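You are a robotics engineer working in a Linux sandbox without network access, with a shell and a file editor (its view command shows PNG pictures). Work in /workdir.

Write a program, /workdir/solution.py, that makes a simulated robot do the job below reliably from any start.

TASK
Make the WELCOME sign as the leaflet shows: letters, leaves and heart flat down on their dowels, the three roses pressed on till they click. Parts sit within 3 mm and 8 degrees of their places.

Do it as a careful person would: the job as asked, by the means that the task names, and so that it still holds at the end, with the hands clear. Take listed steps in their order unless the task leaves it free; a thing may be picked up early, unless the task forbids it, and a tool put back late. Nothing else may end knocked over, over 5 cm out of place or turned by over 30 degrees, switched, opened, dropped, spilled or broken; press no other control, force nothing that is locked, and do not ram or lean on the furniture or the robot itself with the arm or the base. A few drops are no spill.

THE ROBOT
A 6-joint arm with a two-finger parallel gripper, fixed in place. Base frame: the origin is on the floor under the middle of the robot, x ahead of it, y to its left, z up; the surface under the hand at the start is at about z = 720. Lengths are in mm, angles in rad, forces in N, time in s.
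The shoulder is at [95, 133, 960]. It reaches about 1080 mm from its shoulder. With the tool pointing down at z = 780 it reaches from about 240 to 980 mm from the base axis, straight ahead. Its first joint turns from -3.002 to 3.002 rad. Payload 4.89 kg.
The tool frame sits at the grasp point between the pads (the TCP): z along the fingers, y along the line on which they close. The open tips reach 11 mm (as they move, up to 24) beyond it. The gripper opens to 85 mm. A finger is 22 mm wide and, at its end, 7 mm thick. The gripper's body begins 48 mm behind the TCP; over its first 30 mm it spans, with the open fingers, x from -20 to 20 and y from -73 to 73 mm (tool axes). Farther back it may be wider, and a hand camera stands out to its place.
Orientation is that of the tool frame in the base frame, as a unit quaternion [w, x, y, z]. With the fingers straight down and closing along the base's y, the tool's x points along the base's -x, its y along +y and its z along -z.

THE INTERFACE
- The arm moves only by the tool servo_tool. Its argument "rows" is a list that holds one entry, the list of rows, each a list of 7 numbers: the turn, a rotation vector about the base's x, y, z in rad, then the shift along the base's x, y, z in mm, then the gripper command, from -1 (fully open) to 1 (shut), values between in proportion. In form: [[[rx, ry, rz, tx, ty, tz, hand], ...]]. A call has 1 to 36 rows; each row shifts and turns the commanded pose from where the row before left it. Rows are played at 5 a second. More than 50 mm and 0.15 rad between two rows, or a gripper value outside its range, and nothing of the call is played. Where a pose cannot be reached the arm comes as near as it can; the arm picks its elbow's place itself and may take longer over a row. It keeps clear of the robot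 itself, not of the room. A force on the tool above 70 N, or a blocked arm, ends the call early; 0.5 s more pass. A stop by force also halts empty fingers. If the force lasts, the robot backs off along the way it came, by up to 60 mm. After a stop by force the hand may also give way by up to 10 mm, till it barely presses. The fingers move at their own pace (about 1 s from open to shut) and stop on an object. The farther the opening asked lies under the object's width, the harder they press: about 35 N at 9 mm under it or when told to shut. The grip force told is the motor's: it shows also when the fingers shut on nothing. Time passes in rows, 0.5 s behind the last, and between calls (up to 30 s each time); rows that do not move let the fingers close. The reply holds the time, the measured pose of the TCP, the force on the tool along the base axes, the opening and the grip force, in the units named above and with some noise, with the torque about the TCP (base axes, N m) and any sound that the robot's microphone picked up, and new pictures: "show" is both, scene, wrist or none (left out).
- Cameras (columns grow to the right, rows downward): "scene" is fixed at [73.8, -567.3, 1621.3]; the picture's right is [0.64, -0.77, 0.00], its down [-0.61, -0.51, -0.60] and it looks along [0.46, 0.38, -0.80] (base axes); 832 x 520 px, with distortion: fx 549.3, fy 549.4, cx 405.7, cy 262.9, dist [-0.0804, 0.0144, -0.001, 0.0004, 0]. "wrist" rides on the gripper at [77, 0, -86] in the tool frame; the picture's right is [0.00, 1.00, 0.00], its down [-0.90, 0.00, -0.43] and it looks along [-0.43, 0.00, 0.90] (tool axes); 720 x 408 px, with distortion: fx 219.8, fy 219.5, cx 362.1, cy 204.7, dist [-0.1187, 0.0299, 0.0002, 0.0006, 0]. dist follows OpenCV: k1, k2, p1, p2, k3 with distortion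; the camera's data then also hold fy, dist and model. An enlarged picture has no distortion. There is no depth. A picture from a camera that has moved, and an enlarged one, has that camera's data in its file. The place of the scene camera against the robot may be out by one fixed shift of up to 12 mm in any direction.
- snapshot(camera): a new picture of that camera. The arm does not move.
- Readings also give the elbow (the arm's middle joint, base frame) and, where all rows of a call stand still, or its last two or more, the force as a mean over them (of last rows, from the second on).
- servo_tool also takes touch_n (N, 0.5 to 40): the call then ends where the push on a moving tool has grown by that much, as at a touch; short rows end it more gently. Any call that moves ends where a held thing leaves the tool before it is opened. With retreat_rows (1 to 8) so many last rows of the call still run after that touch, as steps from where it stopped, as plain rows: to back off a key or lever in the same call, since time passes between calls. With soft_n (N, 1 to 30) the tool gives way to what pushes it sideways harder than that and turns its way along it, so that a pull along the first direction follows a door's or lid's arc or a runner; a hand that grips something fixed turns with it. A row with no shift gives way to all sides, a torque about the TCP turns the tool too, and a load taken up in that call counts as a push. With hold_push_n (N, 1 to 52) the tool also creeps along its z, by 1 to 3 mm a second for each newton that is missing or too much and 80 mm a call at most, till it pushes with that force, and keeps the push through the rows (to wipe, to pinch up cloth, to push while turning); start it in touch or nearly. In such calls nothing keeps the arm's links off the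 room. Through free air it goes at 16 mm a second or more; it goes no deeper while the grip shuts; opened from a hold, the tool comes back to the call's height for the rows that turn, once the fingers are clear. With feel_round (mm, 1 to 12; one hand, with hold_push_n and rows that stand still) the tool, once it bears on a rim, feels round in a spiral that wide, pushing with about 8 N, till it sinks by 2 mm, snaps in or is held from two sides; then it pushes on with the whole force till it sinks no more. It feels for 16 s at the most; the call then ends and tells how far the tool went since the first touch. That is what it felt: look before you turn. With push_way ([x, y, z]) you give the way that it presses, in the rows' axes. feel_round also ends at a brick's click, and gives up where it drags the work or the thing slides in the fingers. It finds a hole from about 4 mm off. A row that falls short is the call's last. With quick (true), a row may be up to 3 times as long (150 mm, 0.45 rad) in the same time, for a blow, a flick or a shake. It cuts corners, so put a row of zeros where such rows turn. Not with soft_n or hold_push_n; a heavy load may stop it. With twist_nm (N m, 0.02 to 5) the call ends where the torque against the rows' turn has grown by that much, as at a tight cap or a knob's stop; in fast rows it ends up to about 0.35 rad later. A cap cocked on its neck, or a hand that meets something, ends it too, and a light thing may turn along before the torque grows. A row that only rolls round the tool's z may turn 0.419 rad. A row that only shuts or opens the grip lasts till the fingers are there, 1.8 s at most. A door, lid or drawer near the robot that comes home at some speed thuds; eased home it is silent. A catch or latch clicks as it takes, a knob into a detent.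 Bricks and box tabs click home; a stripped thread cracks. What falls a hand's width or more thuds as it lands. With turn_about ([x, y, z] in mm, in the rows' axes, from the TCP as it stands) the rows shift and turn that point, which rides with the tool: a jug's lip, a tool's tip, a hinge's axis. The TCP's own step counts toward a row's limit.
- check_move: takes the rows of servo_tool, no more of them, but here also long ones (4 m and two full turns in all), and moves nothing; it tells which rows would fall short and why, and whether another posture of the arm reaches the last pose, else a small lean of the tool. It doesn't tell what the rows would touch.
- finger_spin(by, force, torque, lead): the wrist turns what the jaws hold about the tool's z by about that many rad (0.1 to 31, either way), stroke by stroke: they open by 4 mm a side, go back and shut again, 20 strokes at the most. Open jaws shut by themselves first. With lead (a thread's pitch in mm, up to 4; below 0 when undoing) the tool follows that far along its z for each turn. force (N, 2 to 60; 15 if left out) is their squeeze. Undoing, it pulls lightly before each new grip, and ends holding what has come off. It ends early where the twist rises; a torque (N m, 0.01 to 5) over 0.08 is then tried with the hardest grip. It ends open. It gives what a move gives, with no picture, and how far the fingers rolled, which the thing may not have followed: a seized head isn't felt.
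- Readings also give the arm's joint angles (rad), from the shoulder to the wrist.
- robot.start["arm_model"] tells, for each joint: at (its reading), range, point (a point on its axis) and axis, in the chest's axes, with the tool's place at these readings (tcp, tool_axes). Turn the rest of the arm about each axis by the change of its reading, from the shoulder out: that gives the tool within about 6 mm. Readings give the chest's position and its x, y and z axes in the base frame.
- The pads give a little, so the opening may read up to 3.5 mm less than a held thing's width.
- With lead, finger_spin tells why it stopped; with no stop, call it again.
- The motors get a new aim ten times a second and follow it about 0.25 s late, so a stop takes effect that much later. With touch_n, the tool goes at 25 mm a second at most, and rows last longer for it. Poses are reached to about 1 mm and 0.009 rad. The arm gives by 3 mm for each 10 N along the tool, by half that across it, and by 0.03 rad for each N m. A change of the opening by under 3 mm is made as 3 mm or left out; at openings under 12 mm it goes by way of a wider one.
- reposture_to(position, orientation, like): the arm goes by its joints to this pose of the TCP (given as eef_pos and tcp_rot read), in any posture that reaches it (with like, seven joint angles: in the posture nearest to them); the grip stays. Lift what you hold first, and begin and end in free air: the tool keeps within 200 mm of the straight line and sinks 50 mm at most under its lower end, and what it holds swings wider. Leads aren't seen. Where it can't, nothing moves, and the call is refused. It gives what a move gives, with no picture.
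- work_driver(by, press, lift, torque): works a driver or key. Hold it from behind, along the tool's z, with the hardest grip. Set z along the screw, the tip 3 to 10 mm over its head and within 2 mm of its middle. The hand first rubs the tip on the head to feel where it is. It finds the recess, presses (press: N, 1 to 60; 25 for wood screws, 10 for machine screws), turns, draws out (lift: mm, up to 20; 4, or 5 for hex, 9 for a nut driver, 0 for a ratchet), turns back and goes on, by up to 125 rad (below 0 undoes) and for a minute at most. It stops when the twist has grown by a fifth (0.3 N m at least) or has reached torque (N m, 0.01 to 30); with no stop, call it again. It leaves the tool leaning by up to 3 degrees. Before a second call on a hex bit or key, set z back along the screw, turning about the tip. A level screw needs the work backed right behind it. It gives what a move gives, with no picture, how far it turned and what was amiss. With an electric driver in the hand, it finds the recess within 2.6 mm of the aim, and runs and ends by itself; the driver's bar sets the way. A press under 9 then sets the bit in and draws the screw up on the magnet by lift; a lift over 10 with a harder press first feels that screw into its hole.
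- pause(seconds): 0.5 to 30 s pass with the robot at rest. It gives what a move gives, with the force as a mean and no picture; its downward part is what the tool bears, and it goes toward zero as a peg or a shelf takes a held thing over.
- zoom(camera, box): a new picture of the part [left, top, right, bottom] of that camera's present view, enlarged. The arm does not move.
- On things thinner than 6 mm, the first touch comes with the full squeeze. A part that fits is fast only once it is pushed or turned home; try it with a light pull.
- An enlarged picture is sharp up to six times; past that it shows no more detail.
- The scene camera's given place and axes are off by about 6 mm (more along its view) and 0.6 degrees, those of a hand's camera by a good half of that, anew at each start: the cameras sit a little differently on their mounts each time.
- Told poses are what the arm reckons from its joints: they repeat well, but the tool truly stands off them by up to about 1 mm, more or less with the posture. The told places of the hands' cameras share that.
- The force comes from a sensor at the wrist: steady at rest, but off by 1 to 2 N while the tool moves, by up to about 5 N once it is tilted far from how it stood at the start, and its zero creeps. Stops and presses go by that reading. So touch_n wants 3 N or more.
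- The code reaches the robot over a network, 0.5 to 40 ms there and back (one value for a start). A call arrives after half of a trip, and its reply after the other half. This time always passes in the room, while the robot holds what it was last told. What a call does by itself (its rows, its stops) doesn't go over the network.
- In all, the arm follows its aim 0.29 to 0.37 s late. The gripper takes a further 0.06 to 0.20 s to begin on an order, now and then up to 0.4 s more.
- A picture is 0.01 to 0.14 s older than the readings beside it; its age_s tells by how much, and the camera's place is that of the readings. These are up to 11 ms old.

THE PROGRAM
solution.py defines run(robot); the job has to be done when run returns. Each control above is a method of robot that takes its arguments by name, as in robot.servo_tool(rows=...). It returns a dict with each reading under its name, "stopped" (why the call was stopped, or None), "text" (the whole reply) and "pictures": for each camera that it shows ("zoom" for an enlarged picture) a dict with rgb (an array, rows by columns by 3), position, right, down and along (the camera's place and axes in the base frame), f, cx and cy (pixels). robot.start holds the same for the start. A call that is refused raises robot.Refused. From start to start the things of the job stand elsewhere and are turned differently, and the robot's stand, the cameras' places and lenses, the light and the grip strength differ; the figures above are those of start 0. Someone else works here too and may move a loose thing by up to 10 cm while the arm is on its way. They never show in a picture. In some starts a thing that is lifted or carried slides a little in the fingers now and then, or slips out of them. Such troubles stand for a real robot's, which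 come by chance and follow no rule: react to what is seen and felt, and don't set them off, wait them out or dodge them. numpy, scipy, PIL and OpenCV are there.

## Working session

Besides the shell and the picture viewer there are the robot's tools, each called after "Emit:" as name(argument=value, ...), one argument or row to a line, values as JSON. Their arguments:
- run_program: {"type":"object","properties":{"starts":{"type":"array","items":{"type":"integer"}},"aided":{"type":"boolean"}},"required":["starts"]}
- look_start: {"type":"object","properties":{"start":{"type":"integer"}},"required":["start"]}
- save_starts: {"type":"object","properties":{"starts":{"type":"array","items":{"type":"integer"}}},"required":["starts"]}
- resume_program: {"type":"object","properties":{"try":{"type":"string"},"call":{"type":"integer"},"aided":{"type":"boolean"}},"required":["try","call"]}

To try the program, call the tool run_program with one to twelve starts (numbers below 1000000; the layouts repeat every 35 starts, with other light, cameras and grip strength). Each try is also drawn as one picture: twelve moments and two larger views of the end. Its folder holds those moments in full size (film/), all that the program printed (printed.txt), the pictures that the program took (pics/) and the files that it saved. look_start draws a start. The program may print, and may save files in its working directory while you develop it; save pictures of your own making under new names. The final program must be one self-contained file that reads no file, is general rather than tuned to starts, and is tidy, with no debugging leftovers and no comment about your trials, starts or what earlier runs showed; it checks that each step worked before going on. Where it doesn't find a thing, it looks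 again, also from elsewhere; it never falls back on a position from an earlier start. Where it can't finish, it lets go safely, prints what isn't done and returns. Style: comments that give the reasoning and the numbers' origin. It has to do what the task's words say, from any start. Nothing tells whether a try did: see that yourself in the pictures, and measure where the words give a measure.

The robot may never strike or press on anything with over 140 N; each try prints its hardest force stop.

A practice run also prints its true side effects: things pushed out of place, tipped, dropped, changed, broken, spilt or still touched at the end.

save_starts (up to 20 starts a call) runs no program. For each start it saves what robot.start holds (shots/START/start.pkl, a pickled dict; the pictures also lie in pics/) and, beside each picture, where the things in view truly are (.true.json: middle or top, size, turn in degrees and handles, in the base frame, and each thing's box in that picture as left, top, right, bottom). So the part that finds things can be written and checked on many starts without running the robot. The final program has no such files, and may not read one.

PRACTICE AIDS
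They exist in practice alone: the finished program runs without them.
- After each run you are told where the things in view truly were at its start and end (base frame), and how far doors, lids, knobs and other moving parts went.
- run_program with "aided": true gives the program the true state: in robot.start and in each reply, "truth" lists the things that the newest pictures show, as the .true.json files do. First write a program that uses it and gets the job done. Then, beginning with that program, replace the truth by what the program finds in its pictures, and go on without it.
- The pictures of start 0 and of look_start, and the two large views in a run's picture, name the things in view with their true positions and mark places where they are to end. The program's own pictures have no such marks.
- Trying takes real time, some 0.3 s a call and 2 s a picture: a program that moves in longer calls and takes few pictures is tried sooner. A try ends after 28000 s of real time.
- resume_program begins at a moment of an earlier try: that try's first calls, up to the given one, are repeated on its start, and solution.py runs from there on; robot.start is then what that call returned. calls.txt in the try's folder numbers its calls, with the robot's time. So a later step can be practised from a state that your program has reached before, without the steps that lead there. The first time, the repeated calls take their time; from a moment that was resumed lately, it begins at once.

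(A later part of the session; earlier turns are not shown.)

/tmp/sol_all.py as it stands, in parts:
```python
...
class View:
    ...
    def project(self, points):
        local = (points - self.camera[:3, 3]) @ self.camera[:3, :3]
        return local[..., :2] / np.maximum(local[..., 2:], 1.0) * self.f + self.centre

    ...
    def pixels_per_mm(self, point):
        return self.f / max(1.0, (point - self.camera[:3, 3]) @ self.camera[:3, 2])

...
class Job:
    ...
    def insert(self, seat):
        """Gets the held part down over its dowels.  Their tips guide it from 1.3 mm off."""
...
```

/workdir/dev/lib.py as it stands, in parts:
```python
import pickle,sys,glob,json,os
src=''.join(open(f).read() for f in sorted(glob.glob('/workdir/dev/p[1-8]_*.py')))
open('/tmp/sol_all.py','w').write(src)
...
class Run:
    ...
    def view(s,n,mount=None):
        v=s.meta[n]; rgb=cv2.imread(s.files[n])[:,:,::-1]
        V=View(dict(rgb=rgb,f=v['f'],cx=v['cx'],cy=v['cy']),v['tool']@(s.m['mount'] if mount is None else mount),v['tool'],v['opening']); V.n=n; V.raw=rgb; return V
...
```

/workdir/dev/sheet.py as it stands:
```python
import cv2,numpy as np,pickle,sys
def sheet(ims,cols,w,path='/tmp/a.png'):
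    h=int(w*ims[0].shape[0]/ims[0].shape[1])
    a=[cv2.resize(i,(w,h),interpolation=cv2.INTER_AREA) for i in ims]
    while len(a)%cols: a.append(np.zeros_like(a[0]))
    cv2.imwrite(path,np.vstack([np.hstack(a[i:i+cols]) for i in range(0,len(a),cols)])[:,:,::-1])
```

View /tmp/a.png

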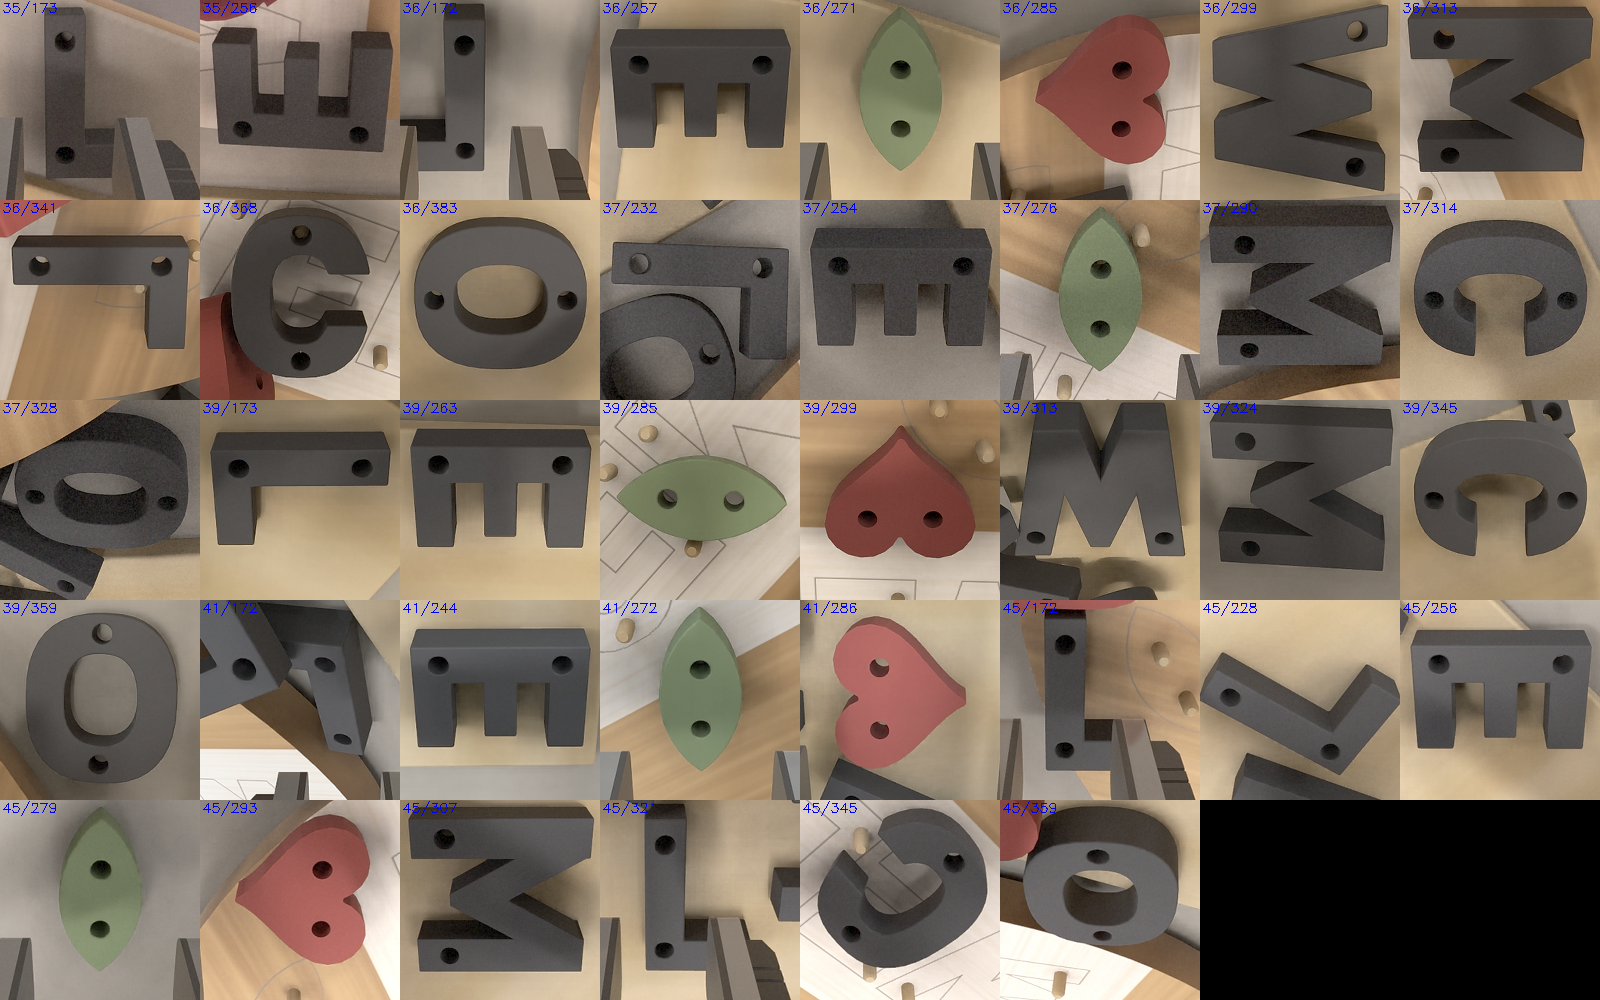

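```bash
cd /workdir; cat > /tmp/t.py <<'EOF'
import sys; sys.path.insert(0,'/workdir/dev')
from lib import *
ims=[]
for s,n,p in ((36,127,(793,-354,732)),(36,324,(664,-60,755)),(36,330,(664,-60,755)),(36,332,(664,-60,755)),(39,182,(683,193,745)),(37,216,(576,43,735)),(37,220,(576,43,735)),(37,232,(576,43,735))):
    r=Run('012_start%d'%s); v=r.view(n); p=np.array(p,float)
    c=v.project(p); z=190/(36*v.pixels_per_mm(p)); A=np.array([[z,0,190-z*c[0]],[0,z,190-z*c[1]]])
    im=cv2.warpAffine(((v.raw/255.)**.55*255).astype(np.uint8),A,(380,380),flags=cv2.INTER_CUBIC)
    cv2.putText(im,f'{r.start}/{n}',(2,12),0,.45,(0,0,255),1); ims.append(im)
sheet(ims,4,380)
EOF
python3 /tmp/t.py
```

```text
(no output)
```

View /tmp/a.png

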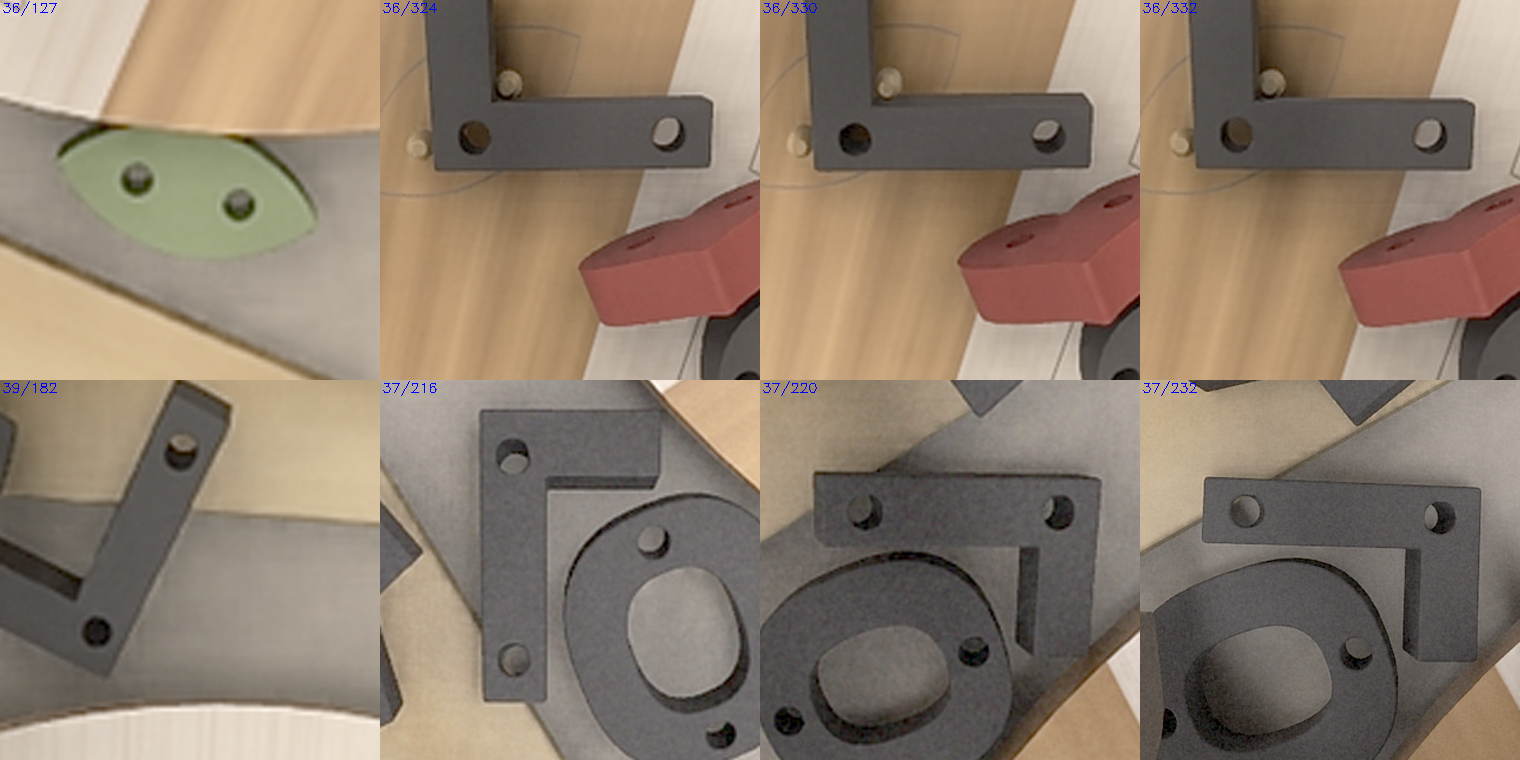

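```bash
cd /workdir/dev && ls -la && cat build.sh && wc -l p*.py && cat p1_model.py p3_board.py
```

```text
total 4524
drwxr-xr-x 3 agent agent    4096 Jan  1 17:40 .
drwxr-xr-x 7 agent agent    4096 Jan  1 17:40 ..
-rw-r--r-- 1 agent agent     172 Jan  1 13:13 B0.pkl
drwxr-xr-x 3 agent agent    4096 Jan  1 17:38 bak
-rw-r--r-- 1 agent agent    2433 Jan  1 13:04 base.py
-rw-r--r-- 1 agent agent    1660 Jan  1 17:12 brief.py
-rwxr-xr-x 1 agent agent     411 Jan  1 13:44 build.sh
-rw-r--r-- 1 agent agent     228 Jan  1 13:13 cal0.pkl
-rw-r--r-- 1 agent agent    2345 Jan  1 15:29 devwrap.py
-rw-r--r-- 1 agent agent     663 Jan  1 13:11 geo.py
-rw-r--r-- 1 agent agent   88550 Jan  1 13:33 large_hull.pkl
-rw-r--r-- 1 agent agent    3215 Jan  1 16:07 lib.py
-rw-r--r-- 1 agent agent 4128425 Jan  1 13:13 mosaic.png
-rw-r--r-- 1 agent agent   10555 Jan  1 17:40 p1_model.py
-rw-r--r-- 1 agent agent       0 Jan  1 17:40 p2_rose.py
-rw-r--r-- 1 agent agent   16519 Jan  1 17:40 p3_board.py
-rw-r--r-- 1 agent agent    6595 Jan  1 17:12 p4_arm.py
-rw-r--r-- 1 agent agent   20495 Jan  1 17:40 p5_scene.py
-rw-r--r-- 1 agent agent    1910 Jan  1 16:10 p6_grip.py
-rw-r--r-- 1 agent agent    6446 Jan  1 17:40 p7_job.py
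-rw-r--r-- 1 agent agent   22937 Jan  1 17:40 p8_work.py
-rw-r--r-- 1 agent agent     341 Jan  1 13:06 sheet.py
-rw-r--r-- 1 agent agent   88550 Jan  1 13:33 small_hull.pkl
-rw-r--r-- 1 agent agent     292 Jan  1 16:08 sub.py
-rw-r--r-- 1 agent agent    1294 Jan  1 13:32 t1.py
-rw-r--r-- 1 agent agent     711 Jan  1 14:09 t10.py
-rw-r--r-- 1 agent agent     459 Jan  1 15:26 t11.py
-rw-r--r-- 1 agent agent     525 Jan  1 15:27 t12.py
-rw-r--r-- 1 agent agent     532 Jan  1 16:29 t13.py
-rw-r--r-- 1 agent agent    1934 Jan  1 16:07 t14.py
-rw-r--r-- 1 agent agent    1269 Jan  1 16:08 t15.py
-rw-r--r-- 1 agent agent    1870 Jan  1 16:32 t16.py
-rw-r--r-- 1 agent agent    1621 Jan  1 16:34 t17.py
-rw-r--r-- 1 agent agent    1554 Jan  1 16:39 t18.py
-rw-r--r-- 1 agent agent    2320 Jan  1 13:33 t2.py
-rw-r--r-- 1 agent agent    1316 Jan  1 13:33 t3.py
-rw-r--r-- 1 agent agent    2443 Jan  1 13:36 t4.py
-rw-r--r-- 1 agent agent     767 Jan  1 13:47 t5.py
-rw-r--r-- 1 agent agent     186 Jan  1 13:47 t6.py
-rw-r--r-- 1 agent agent    1561 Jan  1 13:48 t7.py
-rw-r--r-- 1 agent agent     617 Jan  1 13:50 t8.py
-rw-r--r-- 1 agent agent     969 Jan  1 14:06 t9.py
-rw-r--r-- 1 agent agent    2673 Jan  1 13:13 trace.py
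-rw-r--r-- 1 agent agent    4310 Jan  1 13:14 trace2.py
-rw-r--r-- 1 agent agent    2296 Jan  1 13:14 trace3.py
-rw-r--r-- 1 agent agent   54514 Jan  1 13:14 traced.pkl
-rw-r--r-- 1 agent agent       1 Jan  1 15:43 x_all.py
-rw-r--r-- 1 agent agent     523 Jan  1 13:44 x_collect.py
-rw-r--r-- 1 agent agent    1927 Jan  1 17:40 x_drop.py
-rw-r--r-- 1 agent agent    2039 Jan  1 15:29 x_rose.py
-rw-r--r-- 1 agent agent      29 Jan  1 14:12 x_steps.py
#!/bin/bash
# build.sh [extra file with run()]   -> dev build;   build.sh final -> clean build
cd /workdir/dev
P="p1_model.py p2_rose.py p3_board.py p4_arm.py p5_scene.py $(ls p6_*.py 2>/dev/null) p7_job.py $(ls p8_*.py 2>/dev/null)"
if [ "$1" = final ]; then cat $P | grep -v '#DEV' > ../solution.py; else cat $P $1 devwrap.py > ../solution.py; fi
python3 -m py_compile ../solution.py && rm -rf ../__pycache__
  252 p1_model.py
    0 p2_rose.py
  328 p3_board.py
  147 p4_arm.py
  379 p5_scene.py
   33 p6_grip.py
  107 p7_job.py
  432 p8_work.py
 1678 total
"""Make the WELCOME sign: letters, leaves and heart onto their dowels, then the roses.

The hand camera is first calibrated on the board.  Each part is then found by
fitting its measured shape to enlarged pictures, gripped, measured once more in
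the fingers, lowered onto its dowels and pressed home, and checked by touch and
by sight.  Lengths are in mm, angles in rad, forces in N; poses are 4 x 4.
"""
import contextlib
import copy
import functools
import itertools
import re

import cv2
import numpy as np
from scipy import ndimage
from scipy.interpolate import CubicSpline
from scipy.spatial import ConvexHull
from scipy.spatial.transform import Rotation

UP = np.array([0.0, 0.0, 1.0])


# ----------------------------------------------------------------- geometry

def turn(vector):
    return cv2.Rodrigues(np.array(vector, float))[0]


def turn_vector(rotation):
    return Rotation.from_matrix(rotation).as_rotvec()


def pose(position=(0, 0, 0), rotation=None):
    out = np.eye(4)
    out[:3, 3] = position
    if rotation is not None:
        out[:3, :3] = rotation
    return out


def flat_pose(x, y, z, yaw):
    return pose((x, y, z), turn(yaw * UP))


def nudge(six):
    """The pose for three shifts and a rotation vector."""
    return pose(six[:3], turn(six[3:6]))


def inverse(p):
    return pose(-p[:3, :3].T @ p[:3, 3], p[:3, :3].T)


def apply(p, points):
    return np.asarray(points, float) @ p[:3, :3].T + p[:3, 3]


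def moved(p, shift):
    return pose(p[:3, 3] + shift, p[:3, :3])


def yaw_of(p):
    return np.arctan2(p[1, 0] - p[0, 1], p[0, 0] + p[1, 1])


def tilt_of(p):
    return np.arccos(np.clip(p[2, 2], -1, 1))


def apart(a, b):
    """The level distance between two poses."""
    return np.linalg.norm(a[:2, 3] - b[:2, 3])


def unit(v):
    return v / np.maximum(np.linalg.norm(v, axis=-1, keepdims=True), 1e-9)


def at_height(xy, z):
    xy = np.asarray(xy, float)
    return np.concatenate([xy, np.full(xy.shape[:-1] + (1,), float(z))], -1)


def circle(radius, count):
    angle = np.arange(count) * 2 * np.pi / count
    return radius * np.c_[np.cos(angle), np.sin(angle)]


def grid(*axes):
    return np.stack(np.meshgrid(*axes, indexing='ij'), -1).reshape(-1, len(axes))


def along(line, spacing, closed=True):
    """Evenly spread points on a polyline, and its direction at each."""
    line = np.asarray(line, float)
    if closed:
        line = np.vstack([line, line[:1]])
    steps = np.diff(line, axis=0)
    lengths = np.linalg.norm(steps, axis=1)
    ends = np.cumsum(lengths)
    count = max(1, int(ends[-1] / spacing))
    s = (np.arange(count) + 0.5) * ends[-1] / count
    k = np.searchsorted(ends, s)
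    return line[k + 1] - steps[k] * ((ends[k] - s) / lengths[k])[:, None], unit(steps[k])


def spline(points, count):
    points = np.array(points, float)
    s = np.r_[0, np.cumsum(np.linalg.norm(np.diff(points, axis=0), axis=1))]
    return CubicSpline(s, points)(np.linspace(0, s[-1], count))


def mirrored(half, axis):
    """A closed outline from one half and its image in coordinate `axis`."""
    half = np.array(half, float)
    other = half[abs(half[:, axis]) > 1e-6][::-1].copy()
    other[:, axis] *= -1
    return np.vstack([half, other])


def oval(radii):
    """An outline with two mirror lines, from its radii at 0, 15, ... 90 degrees."""
    quarter = CubicSpline(np.radians(np.arange(0, 91, 15)), radii, bc_type='clamped')
    ring = circle(1, 48)
    return ring * quarter(np.arctan2(abs(ring[:, 1]), abs(ring[:, 0])))[:, None]


# ------------------------------------------------------------------ the kit
# All sizes are measured in calibrated close pictures of the parts and of the
# outlines etched on the board.  A part's frame lies in the middle of its
# underside, x to the reader's right, y towards the top of the sign, z up.

BEVEL = (0.6, 0.3)          # the walls begin and end this far from the two faces


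class Shape:
    """A kind of part: faces to draw it with, and edges to find in a picture."""

    def __init__(self, name, colour, height, grips, turns):
        self.name, self.colour, self.height = name, colour, height
        self.grips = grips      # (x, y, direction of closing, width), the best first
        self.turns = turns      # the turns about z that leave it the same

    def build(self, faces, lines, outlines):
        self.faces, self.outlines = faces, outlines
        self.corners = np.vstack([ring for face in faces for ring in face])
        self.points, self.ways = map(np.vstack, zip(*(along(line, 1.2, False) for line in lines)))
        self.radius = np.linalg.norm(self.corners[:, :2], axis=1).max()


def walls(outline, foot, top):
    """Faces and edges of an outline drawn up between two heights."""
    low, high = at_height(outline, foot), at_height(outline, top)
    pairs = zip(range(len(low)), np.roll(range(len(low)), -1))
    faces = [[np.array([low[i], low[j], high[j], high[i]])] for i, j in pairs]
    lines = [np.vstack([ring, ring[:1]]) for ring in (low, high)]
    before = unit(outline - np.roll(outline, 1, 0))
    sharp = (before * np.roll(before, -1, 0)).sum(1) < 0.8
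    lines += [np.array([a, b]) for a, b in zip(low[sharp], high[sharp])]
    return faces, lines


class Flat(Shape):
    """A wooden part with two holes."""

    def __init__(self, name, colour, height, outlines, holes, grips, turns=(0,)):
        super().__init__(name, colour, height, grips, turns)
        outlines = [np.array(outline, float) for outline in outlines]
        faces = [[at_height(outline, z) for outline in outlines] for z in (BEVEL[0], height - BEVEL[1])]
        lines = []
        for outline in outlines:
            more_faces, more_lines = walls(outline, BEVEL[0], height - BEVEL[1])
            faces += more_faces
            lines += more_lines
        self.holes = np.array(holes, float)
        self.build(faces, lines, outlines)


class Rose(Shape):
    """A round base with one socket, under seven like petals and a domed middle."""

    def __init__(self, name, colour, height, base, span, rim, dome):
        radius, low, rise = base
        grips = [(0, 0, a, 2 * rim[0][0] - 1) for a in np.arange(6) * np.pi / 6]
        super().__init__(name, colour, height, grips, np.arange(7) * 2 * np.pi / 7)
        foot = circle(radius, 36)
        faces, lines = walls(foot, low, rise)
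        faces += [[at_height(foot, z)] for z in (low, rise)]
        r, z = CubicSpline(np.linspace(0, 1, len(rim)), rim)(np.linspace(0, 1, 7)).T
        for start in self.turns:
            angle = start + span * np.linspace(0, 1, 7)
            way = np.c_[np.cos(angle), np.sin(angle)]
            edge, root = np.c_[way * r[:, None], z], at_height(way * (radius - 2), rise)
            faces += [[np.array([edge[i], edge[i + 1], root[i + 1], root[i]])] for i in range(6)]
            faces.append([np.vstack([edge, [0, 0, z.mean()]])])
            lines += [edge, np.array([edge[0], root[0]])]
        for r, z in dome:
            ring = at_height(circle(r, 18), z)
            faces += [[ring]] + [[np.array([a, b, b - 8 * UP, a - 8 * UP])] for a, b in zip(ring, np.roll(ring, -1, 0))]
        self.holes = np.zeros((1, 2))
        self.build(faces, lines, [foot])


def slanting(x, y, degrees, width):
    """A grip from corner to corner, and its mirror image."""
    return [(side * x, y, side * np.radians(degrees), width) for side in (1, -1)]


ACROSS, UPRIGHT = 0.0, np.pi / 2
# Letters stand 5 mm apart on the sign, so there they are held top to bottom.
# The other grips serve to bring an awkwardly lying part to a better spot.
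W = Flat('letter W', 'black', 14, [mirrored(
    [(0, -8.2), (5.6, -25.8), (18.25, -25.8), (28.6, 25.8), (16.3, 25.8), (10.7, -1.9), (3.3, 21.3)], 0)],
    [(-20.7, 16.9), (20.7, 16.9)],
    [(0, -2.3, UPRIGHT, 47.2), (0, 8, ACROSS, 54.7)] + slanting(5.2, 0, 48, 69.7))
E = Flat('letter E', 'black', 14, [mirrored(
    [(13.6, 4.9), (-5.4, 4.9), (-5.4, 14.55), (17.7, 14.55), (17.7, 25.9), (-17.7, 25.9)], 1)],
    [(-11.4, -18), (-11.4, 18)],
    [(x, 0, UPRIGHT, 51.8) for x in (-3, -8, 4)] + [(0, y, ACROSS, 35.4) for y in (-10, 10)] + slanting(0, 0, 56, 62.7))
L = Flat('letter L', 'black', 14,
         [[(-16.7, 25.9), (-16.7, -25.9), (16.7, -25.9), (16.7, -14.5), (-4.6, -14.5), (-4.6, 25.9)]],
         [(-10.6, -18), (-10.6, 18)],
         [(-5.5, 0, UPRIGHT, 51.8), (-10.65, 5, ACROSS, 12.1), (0, -18, ACROSS, 33.4), (0, 0, -1.0, 61.6)])
C = Flat('letter C', 'black', 14, [mirrored(np.vstack([
    spline([(-8.75, 0), (-8.35, 4.8), (-7.75, 7.75), (-6.3, 11), (-3.6, 13.4), (0, 14.1), (3.6, 13.5),
            (6.5, 11.2), (8.15, 8.1)], 11),
    spline([(20.85, 8.15), (20, 11.6), (17.6, 17.6), (13, 22.4), (6.8, 25.3), (0, 25.85), (-6.7, 25.2),
            (-12.9, 22.3), (-17.3, 17.3), (-19.8, 11.4), (-20.6, 5.5), (-20.85, 0)], 22)]), 1)],
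    [(0.1, -20), (0.1, 20)],
    [(0, 0, UPRIGHT, 51.7), (0, 0, ACROSS, 41.7)] + slanting(0, 0, 50, 50.9))
O = Flat('letter O', 'black', 14,
         [oval([23.05, 23.5, 24.8, 25.95, 26.45, 26.25, 25.8]), oval([10.8, 11.1, 11.9, 12.95, 13.8, 14.2, 14.1])],
         [(0, -20), (0, 20)],
         [(0, 0, UPRIGHT, 51.6), (0, 0, ACROSS, 46.1)] + slanting(0, 0, 45, 52.1), (0, np.pi))
M = Flat('letter M', 'black', 14, [mirrored(
    [(1.9, -15.1), (12.85, 3.7), (12.85, -25.9), (25.1, -25.9), (25.1, 25.9), (13.5, 25.9), (0, 2.5)], 0)],
    [(-19.05, -16), (19.05, -16)],
    [(x, 0, UPRIGHT, 51.8) for x in (16, -16)] + [(0, y, ACROSS, 50.2) for y in (0, -12, 12)] + slanting(0, 0, 46, 72.1))
LEAF = Flat('leaf', 'green', 12, [mirrored(    # two arcs of radius 33.3
    [(x, np.sqrt(33.29 ** 2 - x * x) - 20.79 if abs(x) < 26 else 0) for x in np.linspace(26, -26, 21)], 1)],
    [(-10, 0), (10, 0)],
    [(x, 0, UPRIGHT, 25) for x in (0, -4, 4, -8, 8)] + [(0, 0, ACROSS, 52)], (0, np.pi))
HEART = Flat('heart', 'red', 12, [mirrored(spline(
    [(0, -20.3), (3.2, -15.8), (6.7, -12.3), (10.5, -9), (14.1, -5.6), (17.7, -2.1), (20.9, 1.7), (22.7, 6.3),
     (22.8, 11.2), (20.6, 15.7), (16.8, 18.8), (12, 20), (7.1, 19.2), (3, 16.4), (0, 11.7)], 24), 0)],
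    [(-10, 6.4), (10, 6.4)],
    [(0, 0, UPRIGHT, 40), (0, 8.3, ACROSS, 46.2)] + slanting(5.3, 3, 45, 39.7))
LARGE_ROSE = Rose('large rose', 'red', 27, (20.26, 1.6, 9.3), 1.21,
                  [(24.62, 15.29), (23.49, 18.39), (22.42, 18.04), (21.56, 17.43)], [(17.6, 23.05), (11.1, 25.3)])
SMALL_ROSE = Rose('small rose', 'pink', 23, (16.14, 1.8, 9.0), 1.21,
                  [(19.49, 14.4), (18.6, 17.12), (17.76, 16.8), (17.23, 16.24)], [(14.8, 20.2), (8.0, 23.1)])

# The leaflet's steps in their order: shape, and x, y and turn (degrees) on the board.
PLACES = [(shape, flat_pose(x, y, 0, np.radians(angle))) for shape, x, y, angle in [
    (W, -138.2, 0, 0), (E, -86, 0, 0), (L, -45.9, 0, 0), (C, -2.7, 0, 0),
    (O, 46.95, 0, 0), (M, 101, 0, 0), (E, 149.3, 0, 0),
    (LEAF, -112, 88, 24.4), (LEAF, 112, 88, -24.4), (LEAF, -115, -83, -42.3), (LEAF, 115, -83, 42.3),
    (LEAF, -60, -112, -12.2), (LEAF, 60, -112, 12.2),
    (HEART, 0, -112.5, 0),
    (LARGE_ROSE, 0, 118, 17), (SMALL_ROSE, -58, 106, 17), (SMALL_ROSE, 58, 106, 17)]]
SHAPES = [W, E, L, C, O, M, LEAF, HEART, LARGE_ROSE, SMALL_ROSE]

BOARD_RADIUS, BOARD_THICKNESS, BAND = 184.9, 21.0, 46.3     # BAND: half the white stripe
DOWEL_HEIGHT, DOWEL_RADIUS, HOLE_RADIUS = 9.0, 2.5, 2.86
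MAT_HALF, MAT_THICKNESS = np.array([140.0, 110.0]), 9.0     # the two trays that the parts lie about
LEAFLET = (158.0, 210.0, 262.0)     # its top corners, from the middle of its foot


# ----------------------------------------------------------------- pictures

class View:
    """An enlarged (so undistorted) picture, and where the camera and the tool stood."""
< truncated lines 342-350 >
...           corners = self.project(apply(tool, piece)).clip(-3e4, 3e4)
            cv2.fillConvexPoly(self.hidden, cv2.convexHull(np.int32(corners)), 1)

    def project(self, points):
        local = (points - self.camera[:3, 3]) @ self.camera[:3, :3]
        return local[..., :2] / np.maximum(local[..., 2:], 1.0) * self.f + self.centre

    def on_level(self, pixels, z):
        """Where the rays through these pixels meet a level plane."""
        rays = at_height((np.asarray(pixels) - self.centre) / self.f, 1) @ self.camera[:3, :3].T
        return self.camera[:3, 3] + rays * (z - self.camera[2, 3]) / rays[..., 2:]

    def pixels_per_mm(self, point):
        return self.f / max(1.0, (point - self.camera[:3, 3]) @ self.camera[:3, 2])

    def colours(self, pixels):
        return sample(self.rgb, pixels)

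    def hide(self, shape, placed):
        """Leaves a part out of what is measured in this picture."""
        self.hidden = self.hidden | cv2.dilate(draw(shape, placed, self.project, self.size), np.ones((5, 5), np.uint8))

    def shows(self, pixels):
        inside = ((pixels > 2) & (pixels < self.size - 3)).all(-1)
        return inside & (sample(self.hidden, pixels, cv2.INTER_NEAREST) == 0)


def sample(image, pixels, how=cv2.INTER_LINEAR):
    pixels = np.asarray(pixels, np.float32)
    if not pixels.size:
        return np.zeros(pixels.shape[:-1] + image.shape[2:], image.dtype)
    table = pixels.reshape(len(pixels), -1, 2)
    return cv2.remap(image, table, None, how).reshape(pixels.shape[:-1] + image.shape[2:])


def tip_reach(opening):
    """How far the fingertips stand beyond the TCP; measured by touching the table."""
    return np.interp(opening, [0, 10.5, 25.2, 42.4, 53.1, 68.5, 85.3], [24.1, 24.4, 24, 22.4, 20.3, 16.7, 10.8])


def hand_pieces(opening):
    """Convex pieces, in the tool frame, that cover the hand as its own camera sees it."""
    half, tip = opening / 2, tip_reach(opening)
    pieces = [grid([-21, 21], [-75, 75], [-50, -80])]
    for side in (-1, 1):
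        pad = grid([-12, 12], [half - 1, half + 9], [tip + 1, tip - 40])
        knuckle = grid([-15, 15], [half + 1, half + 23], [tip - 27, tip - 50])
        links = np.vstack([grid([-21, 21], [half + 1, half + 28], [tip - 37]), grid([-21, 21], [5, 75], [-62])])
        pieces += [piece * [1, side, 1] for piece in (pad, knuckle, links)]
    return pieces


def warmth(rgb):
    """High on wood, low on the table and on white paint; shadows leave it alone."""
    return np.log((rgb[..., 0] + 8) / (rgb[..., 2] + 8))


def blush(rgb):
    """Above zero on red and pink, near zero on the table, below on wood and on green."""
    return np.log((rgb[..., 0] + 8) * (rgb[..., 2] + 8) / (rgb[..., 1] + 8) ** 2)


# Weights of red, green and blue whose sum falls from a part of that colour to table and wood alike.
# Being linear, they put a blurred edge where it truly is.
OPPONENT = {'black': (-0.4, -0.35, -0.25), 'green': (-2.4, 2.8, -0.6), 'red': (0.8, -1.8, 0.7), 'pink': (1.3, -2.8, 1.3)}


class Edges:
    """Points of a model, each with the line in one picture that it should lie on."""

    def __init__(self, view, points, pixels, normals, offset, good, weight=1.0):
        self.view, self.weight, self.sought = view, weight, len(points)
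        self.points, self.normals = points[good], normals[good]
        self.pixels = pixels[good] + offset[good, None] * self.normals

    def misses(self, placed):
        return ((self.view.project(apply(placed, self.points)) - self.pixels) * self.normals).sum(1)


def across(view, points, ways):
    """The pixels of these points, and unit normals of the edges that run along `ways`."""
    pixels = view.project(points)
    tangent = unit(view.project(points + 0.1 * ways) - pixels)
    return pixels, np.c_[tangent[:, 1], -tangent[:, 0]]


def scan(view, pixels, normals, reach, respond, least):
    """Searches along each normal for the peak of a response; gives the offsets and which count."""
    if not len(pixels):
        return np.zeros(0), np.zeros(0, bool)
    steps = np.arange(-np.ceil(reach) - 5, np.ceil(reach) + 5.1, 0.5)
    track = pixels[:, None] + normals[:, None] * steps[:, None]
    response = respond(view.colours(track))
    # A peak near the expected place wins over a somewhat stronger one far from it.
    allowed = (abs(steps) <= reach) & ndimage.minimum_filter1d(view.shows(track), 13, axis=1)
    peak = (response * allowed * (1 - 0.5 * (steps / reach) ** 2)).argmax(1).clip(3, len(steps) - 4)
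    rows = np.arange(len(peak))
    for _ in range(2):
        peak = peak + np.argmax([response[rows, peak + k] for k in (-1, 0, 1)], 0) - 1
    a, b, c = (response[rows, peak + k] for k in (-1, 0, 1))
    offset = steps[peak] + 0.25 * (a - c) / np.minimum(a + c - 2 * b, -1e-9)
    return offset, allowed[rows, peak] & (b > least) & (b >= a) & (b >= c)


def fall(values):
    """The size of a step down along each row of half-pixel samples."""
    return -8 * ndimage.gaussian_filter1d(values, 2.2, axis=1, order=1)


def solve(start, misses, spread, rounds=6):
    """Robust least squares (Cauchy weights, 0.6 px) with a Gaussian prior about zero."""
    x, spread = np.array(start, float), np.array(spread, float)
    for k in range(rounds):
        r, weight = misses(x)
        slope = np.stack([(misses(x + d)[0] - r) / 1e-4 for d in np.eye(len(x)) * 1e-4], 1)
        scale = max(0.6, 1.5 * np.median(abs(r)))
        w = weight / (1 + (r / scale) ** 2) / scale ** 2
        x -= np.linalg.solve(slope.T @ (slope * w[:, None]) + np.diag(spread ** -2.0),
                             slope.T @ (w * r) + x / spread ** 2)
    return x


def gather(edge_sets, placed):
    """All misses for one pose of the model, with their weights."""
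    return (np.concatenate([e.misses(placed) for e in edge_sets]),
            np.concatenate([np.full(len(e.points), e.weight) for e in edge_sets]))


# ------------------------------------------------- fitting a part to pictures

def draw(shape, placed, project, size):
    """The part's silhouette as a mask, under a projection to pixels."""
    mask = np.zeros(size[::-1], np.uint8)
    pixels = np.int32(np.round(project(apply(placed, shape.corners)).clip(-4000, 4000) * 16))
    first = 0
    for face in shape.faces:
        rings = []
        for ring in face:
            rings.append(pixels[first:first + len(ring)])
            first += len(ring)
        cv2.fillPoly(mask, rings, 1, shift=4)
    return mask


def visible_edges(view, shape, placed):
    """The model's edge points with their pixels and normals; which are on the silhouette, which well inside."""
    pixels, normals = across(view, apply(placed, shape.points), shape.ways @ placed[:3, :3].T)
    corner = pixels.min(0) - 12
    fine = min(2.0, 900 / np.ptp(pixels, axis=0).max())
    size = np.int32((pixels.max(0) + 12 - corner) * fine)
    mask = draw(shape, placed, lambda p: (view.project(p) - corner) * fine, size)
    steps = np.array([-6, -4 / fine, -1.8 / fine, 1.8 / fine, 4 / fine, 6])[:, None]
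    filled = sample(mask, (pixels[:, None] + normals[:, None] * steps - corner) * fine, cv2.INTER_NEAREST)
    side = filled @ np.array([0, 1, 1, -1, -1, 0])
    # An upright edge seen end on crowds its points together; these are thinned out.
    spacing = np.linalg.norm(view.project(apply(placed, shape.points + shape.ways)) - pixels, axis=1)
    counts = np.diff(np.floor(np.cumsum((1.3 * spacing / view.pixels_per_mm(placed[:3, 3])).clip(0, 1))), prepend=0) > 0
    counts &= view.shows(pixels + 4 * normals) & view.shows(pixels - 4 * normals)
    return pixels, normals * np.where(side < 0, -1, 1)[:, None], counts & (abs(side) == 2), counts & filled.all(1)


def relative(response, rgb):
    return response / (rgb.mean((1, 2))[:, None] + 15)


def any_step(rgb):
    return relative(np.linalg.norm(fall(rgb), axis=2), rgb)


def outline_step(colour, rgb):
    """Answers to a step from this colour to any other.  The broad slope is taken off, and with it a shadow's soft edge."""
    crisp = fall(rgb) + 8 * ndimage.gaussian_filter1d(rgb, 7, axis=1, order=1, mode='nearest')
    return relative(0.6 * (crisp @ OPPONENT[colour]).clip(0) + 0.3 * np.linalg.norm(crisp, axis=2), rgb)


def part_edges(view, shape, placed, reach_mm):
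    """Finds the silhouette and, once the pose is close, the holes' rims and the top face's other edges."""
    reach = max(2.0, reach_mm * view.pixels_per_mm(placed[:3, 3]))
    pixels, normals, outer, inner = visible_edges(view, shape, placed)
    at, out = pixels[outer], normals[outer]
    offset, good = scan(view, at, out, reach, functools.partial(outline_step, shape.colour), 0.06)
    finer, strong = scan(view, at + offset[:, None] * out, out, 2.0, any_step, 0.3)
    found = [Edges(view, shape.points[outer], at, out, offset + finer * strong, good)]
    if isinstance(shape, Flat) and reach_mm < 2:
        ring = at_height(circle(1, 14), 0)
        rims = np.vstack([at_height(hole, shape.height) + HOLE_RADIUS * ring for hole in shape.holes])
        at, out = across(view, apply(placed, rims), np.tile(np.cross(ring, UP), (2, 1)) @ placed[:3, :3].T)
        seen = view.shows(at)
        found.append(Edges(view, rims[seen], at[seen], out[seen], *scan(view, at[seen], out[seen], reach, any_step, 0.09), 0.7))
        inner &= shape.points[:, 2] > shape.height - BEVEL[1] - 0.01
        at, out = pixels[inner], normals[inner]
        found.append(Edges(view, shape.points[inner], at, out, *scan(view, at, out, reach, any_step, 0.07), 0.3))
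    return found


def fit_part(views, shape, guess, spread, reaches=(4, 2.5, 1.4, 0.8, 0.5)):
    """Refines a pose; also gives the share of the model's edges that then lie within 0.35 mm of a real one.

    `spread` says how far the guess may be out: three shifts and three turns in the part's axes.
    """
    def placed(x):
        return guess @ pose(UP * shape.height / 2) @ nudge(x) @ pose(-UP * shape.height / 2)

    x = np.zeros(6)
    for reach in reaches:
        edge_sets = [edges for view in views for edges in part_edges(view, shape, placed(x), reach)]
        if sum(len(edges.points) for edges in edge_sets) < 25:
            return guess, 0.0
        x = solve(x, lambda x: gather(edge_sets, placed(x)), spread, 4)
    hits = [(abs(edges.misses(placed(x))) < max(1.0, 0.35 * edges.view.pixels_per_mm(guess[:3, 3]))).sum()
            for edges in edge_sets]
    return placed(x), sum(hits) / sum(edges.sought for edges in edge_sets)


# ------------------------------------------------ fitting the board to pictures

def etched_lines():
    """Points on the etched outlines: places, directions, and the step that each belongs to."""
    rows = [(apply(place, at_height(points, 0)), at_height(ways, 0) @ place[:3, :3].T, np.full(len(points), k))
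            for k, (shape, place) in enumerate(PLACES) if isinstance(shape, Flat)
            for points, ways in (along(outline, 2.0) for outline in shape.outlines)]
    return [np.concatenate(column) for column in zip(*rows)]


def wooden_edges():
    """Points on the rim, and on the white stripe's sides, with bare wood to the left of their way."""
    rim, ways = (at_height(column, 0) for column in along(circle(BOARD_RADIUS, 360), 6))
    bare = abs(rim[:, 1]) > BAND + 6
    stripe = grid(np.arange(-165, 166, 5.0), [BAND, -BAND], [0])
    return (rim[bare], ways[bare]), (stripe, np.cross(np.sign(stripe) * [0, 1, 0], UP))


ETCHED, (RIM, STRIPE) = etched_lines(), wooden_edges()
MAT = np.array([(-1, -1), (1, -1), (1, 1), (-1, 1)]) * MAT_HALF


def wood_edges(view, placed, reach_mm, points, ways, outer):
    """Finds where a level wooden face ends."""
    reach = max(2.0, reach_mm * view.pixels_per_mm(placed[:3, 3]))
    where, ways = apply(placed, points), ways @ placed[:3, :3].T
    pixels, normals = across(view, where, -ways)
    # Where an outer edge faces the camera, the side shows below it in the same wood.
    keep = view.shows(pixels) & ~(outer & ((np.cross(ways, UP) * (view.camera[:3, 3] - where)).sum(1) > 0))
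    points, pixels, normals = points[keep], pixels[keep], normals[keep]
    found = scan(view, pixels, normals, reach, lambda rgb: relative(fall(rgb[..., 0] - rgb[..., 2]), rgb), 0.06)
    return Edges(view, points, pixels, normals, *found, 0.2)


def mat_edges(view, mat, reach_mm):
    points, ways = along(MAT, 6)
    return [wood_edges(view, mat, reach_mm, at_height(points, 0), at_height(ways, 0), True)]


def board_edges(view, board, reach_mm, covered=()):
    """Finds the stripe and the rim and, once the pose is close, the etched lines."""
    found = [wood_edges(view, board, reach_mm, *RIM, True), wood_edges(view, board, reach_mm, *STRIPE, False)]
    if reach_mm < 2.5:
        reach = max(2.0, reach_mm * view.pixels_per_mm(board[:3, 3]))
        points, ways, step = ETCHED
        pixels, normals = across(view, apply(board, points), ways @ board[:3, :3].T)
        keep = view.shows(pixels) & ~np.isin(step, covered)
        points, pixels, normals = points[keep], pixels[keep], normals[keep]
        offset, good = scan(view, pixels, normals, reach, lambda rgb: 12 * ndimage.gaussian_filter1d(
            np.log(rgb[..., 0] + 0.3 * rgb[..., 1] + 10), 2.2, axis=1, order=2), 0.025)
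        found.append(Edges(view, points, pixels, normals, offset, good))
    return found


def fit_face(views, find_edges, guess, spread, reaches):
    """Refines the pose of the board or a mat; also gives, for each set of edges, the share that agrees."""
    x = np.zeros(6)
    for reach in reaches:
        edge_sets = [edges for view in views for edges in find_edges(view, guess @ nudge(x), reach)]
        if sum(len(edges.points) for edges in edge_sets) < 20:
            return guess, [0.0] * len(edge_sets)
        x = solve(x, lambda x: gather(edge_sets, guess @ nudge(x)), spread, 4)
    placed = guess @ nudge(x)
    return placed, [(abs(edges.misses(placed)) < 1.2).sum() / (edges.sought + 3) for edges in edge_sets]


def fit_mount(views, board, mount):
    """Finds the camera's true place on the hand together with the board's pose.

    The task gives the camera's told place as good to 3 or 4 mm (more along its view) and 0.006 rad.
    Also gives the share of the edges that then agree.
    """
    def misses(x):
        for view in views:
            view.camera = view.tool @ mount @ nudge(x[6:])
        return gather(edge_sets, board @ nudge(x[:6]))

    x, edge_sets = np.zeros(12), []
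    for reach in (12, 6, 3, 2, 1.2, 0.8):
        edge_sets = [edges for view in views for edges in board_edges(view, board @ nudge(x[:6]), reach)]
        if sum(len(edges.points) for edges in edge_sets) < 20:
            return board, mount, 0.0
        x = solve(x, misses, [20, 20, 20, 0.01, 0.01, 0.1, 4, 4, 8, 0.01, 0.01, 0.01], 4)
    share = (abs(misses(x)[0]) < 0.8).sum() / sum(edges.sought for edges in edge_sets)
    return board @ nudge(x[:6]), mount @ nudge(x[6:]), share
```

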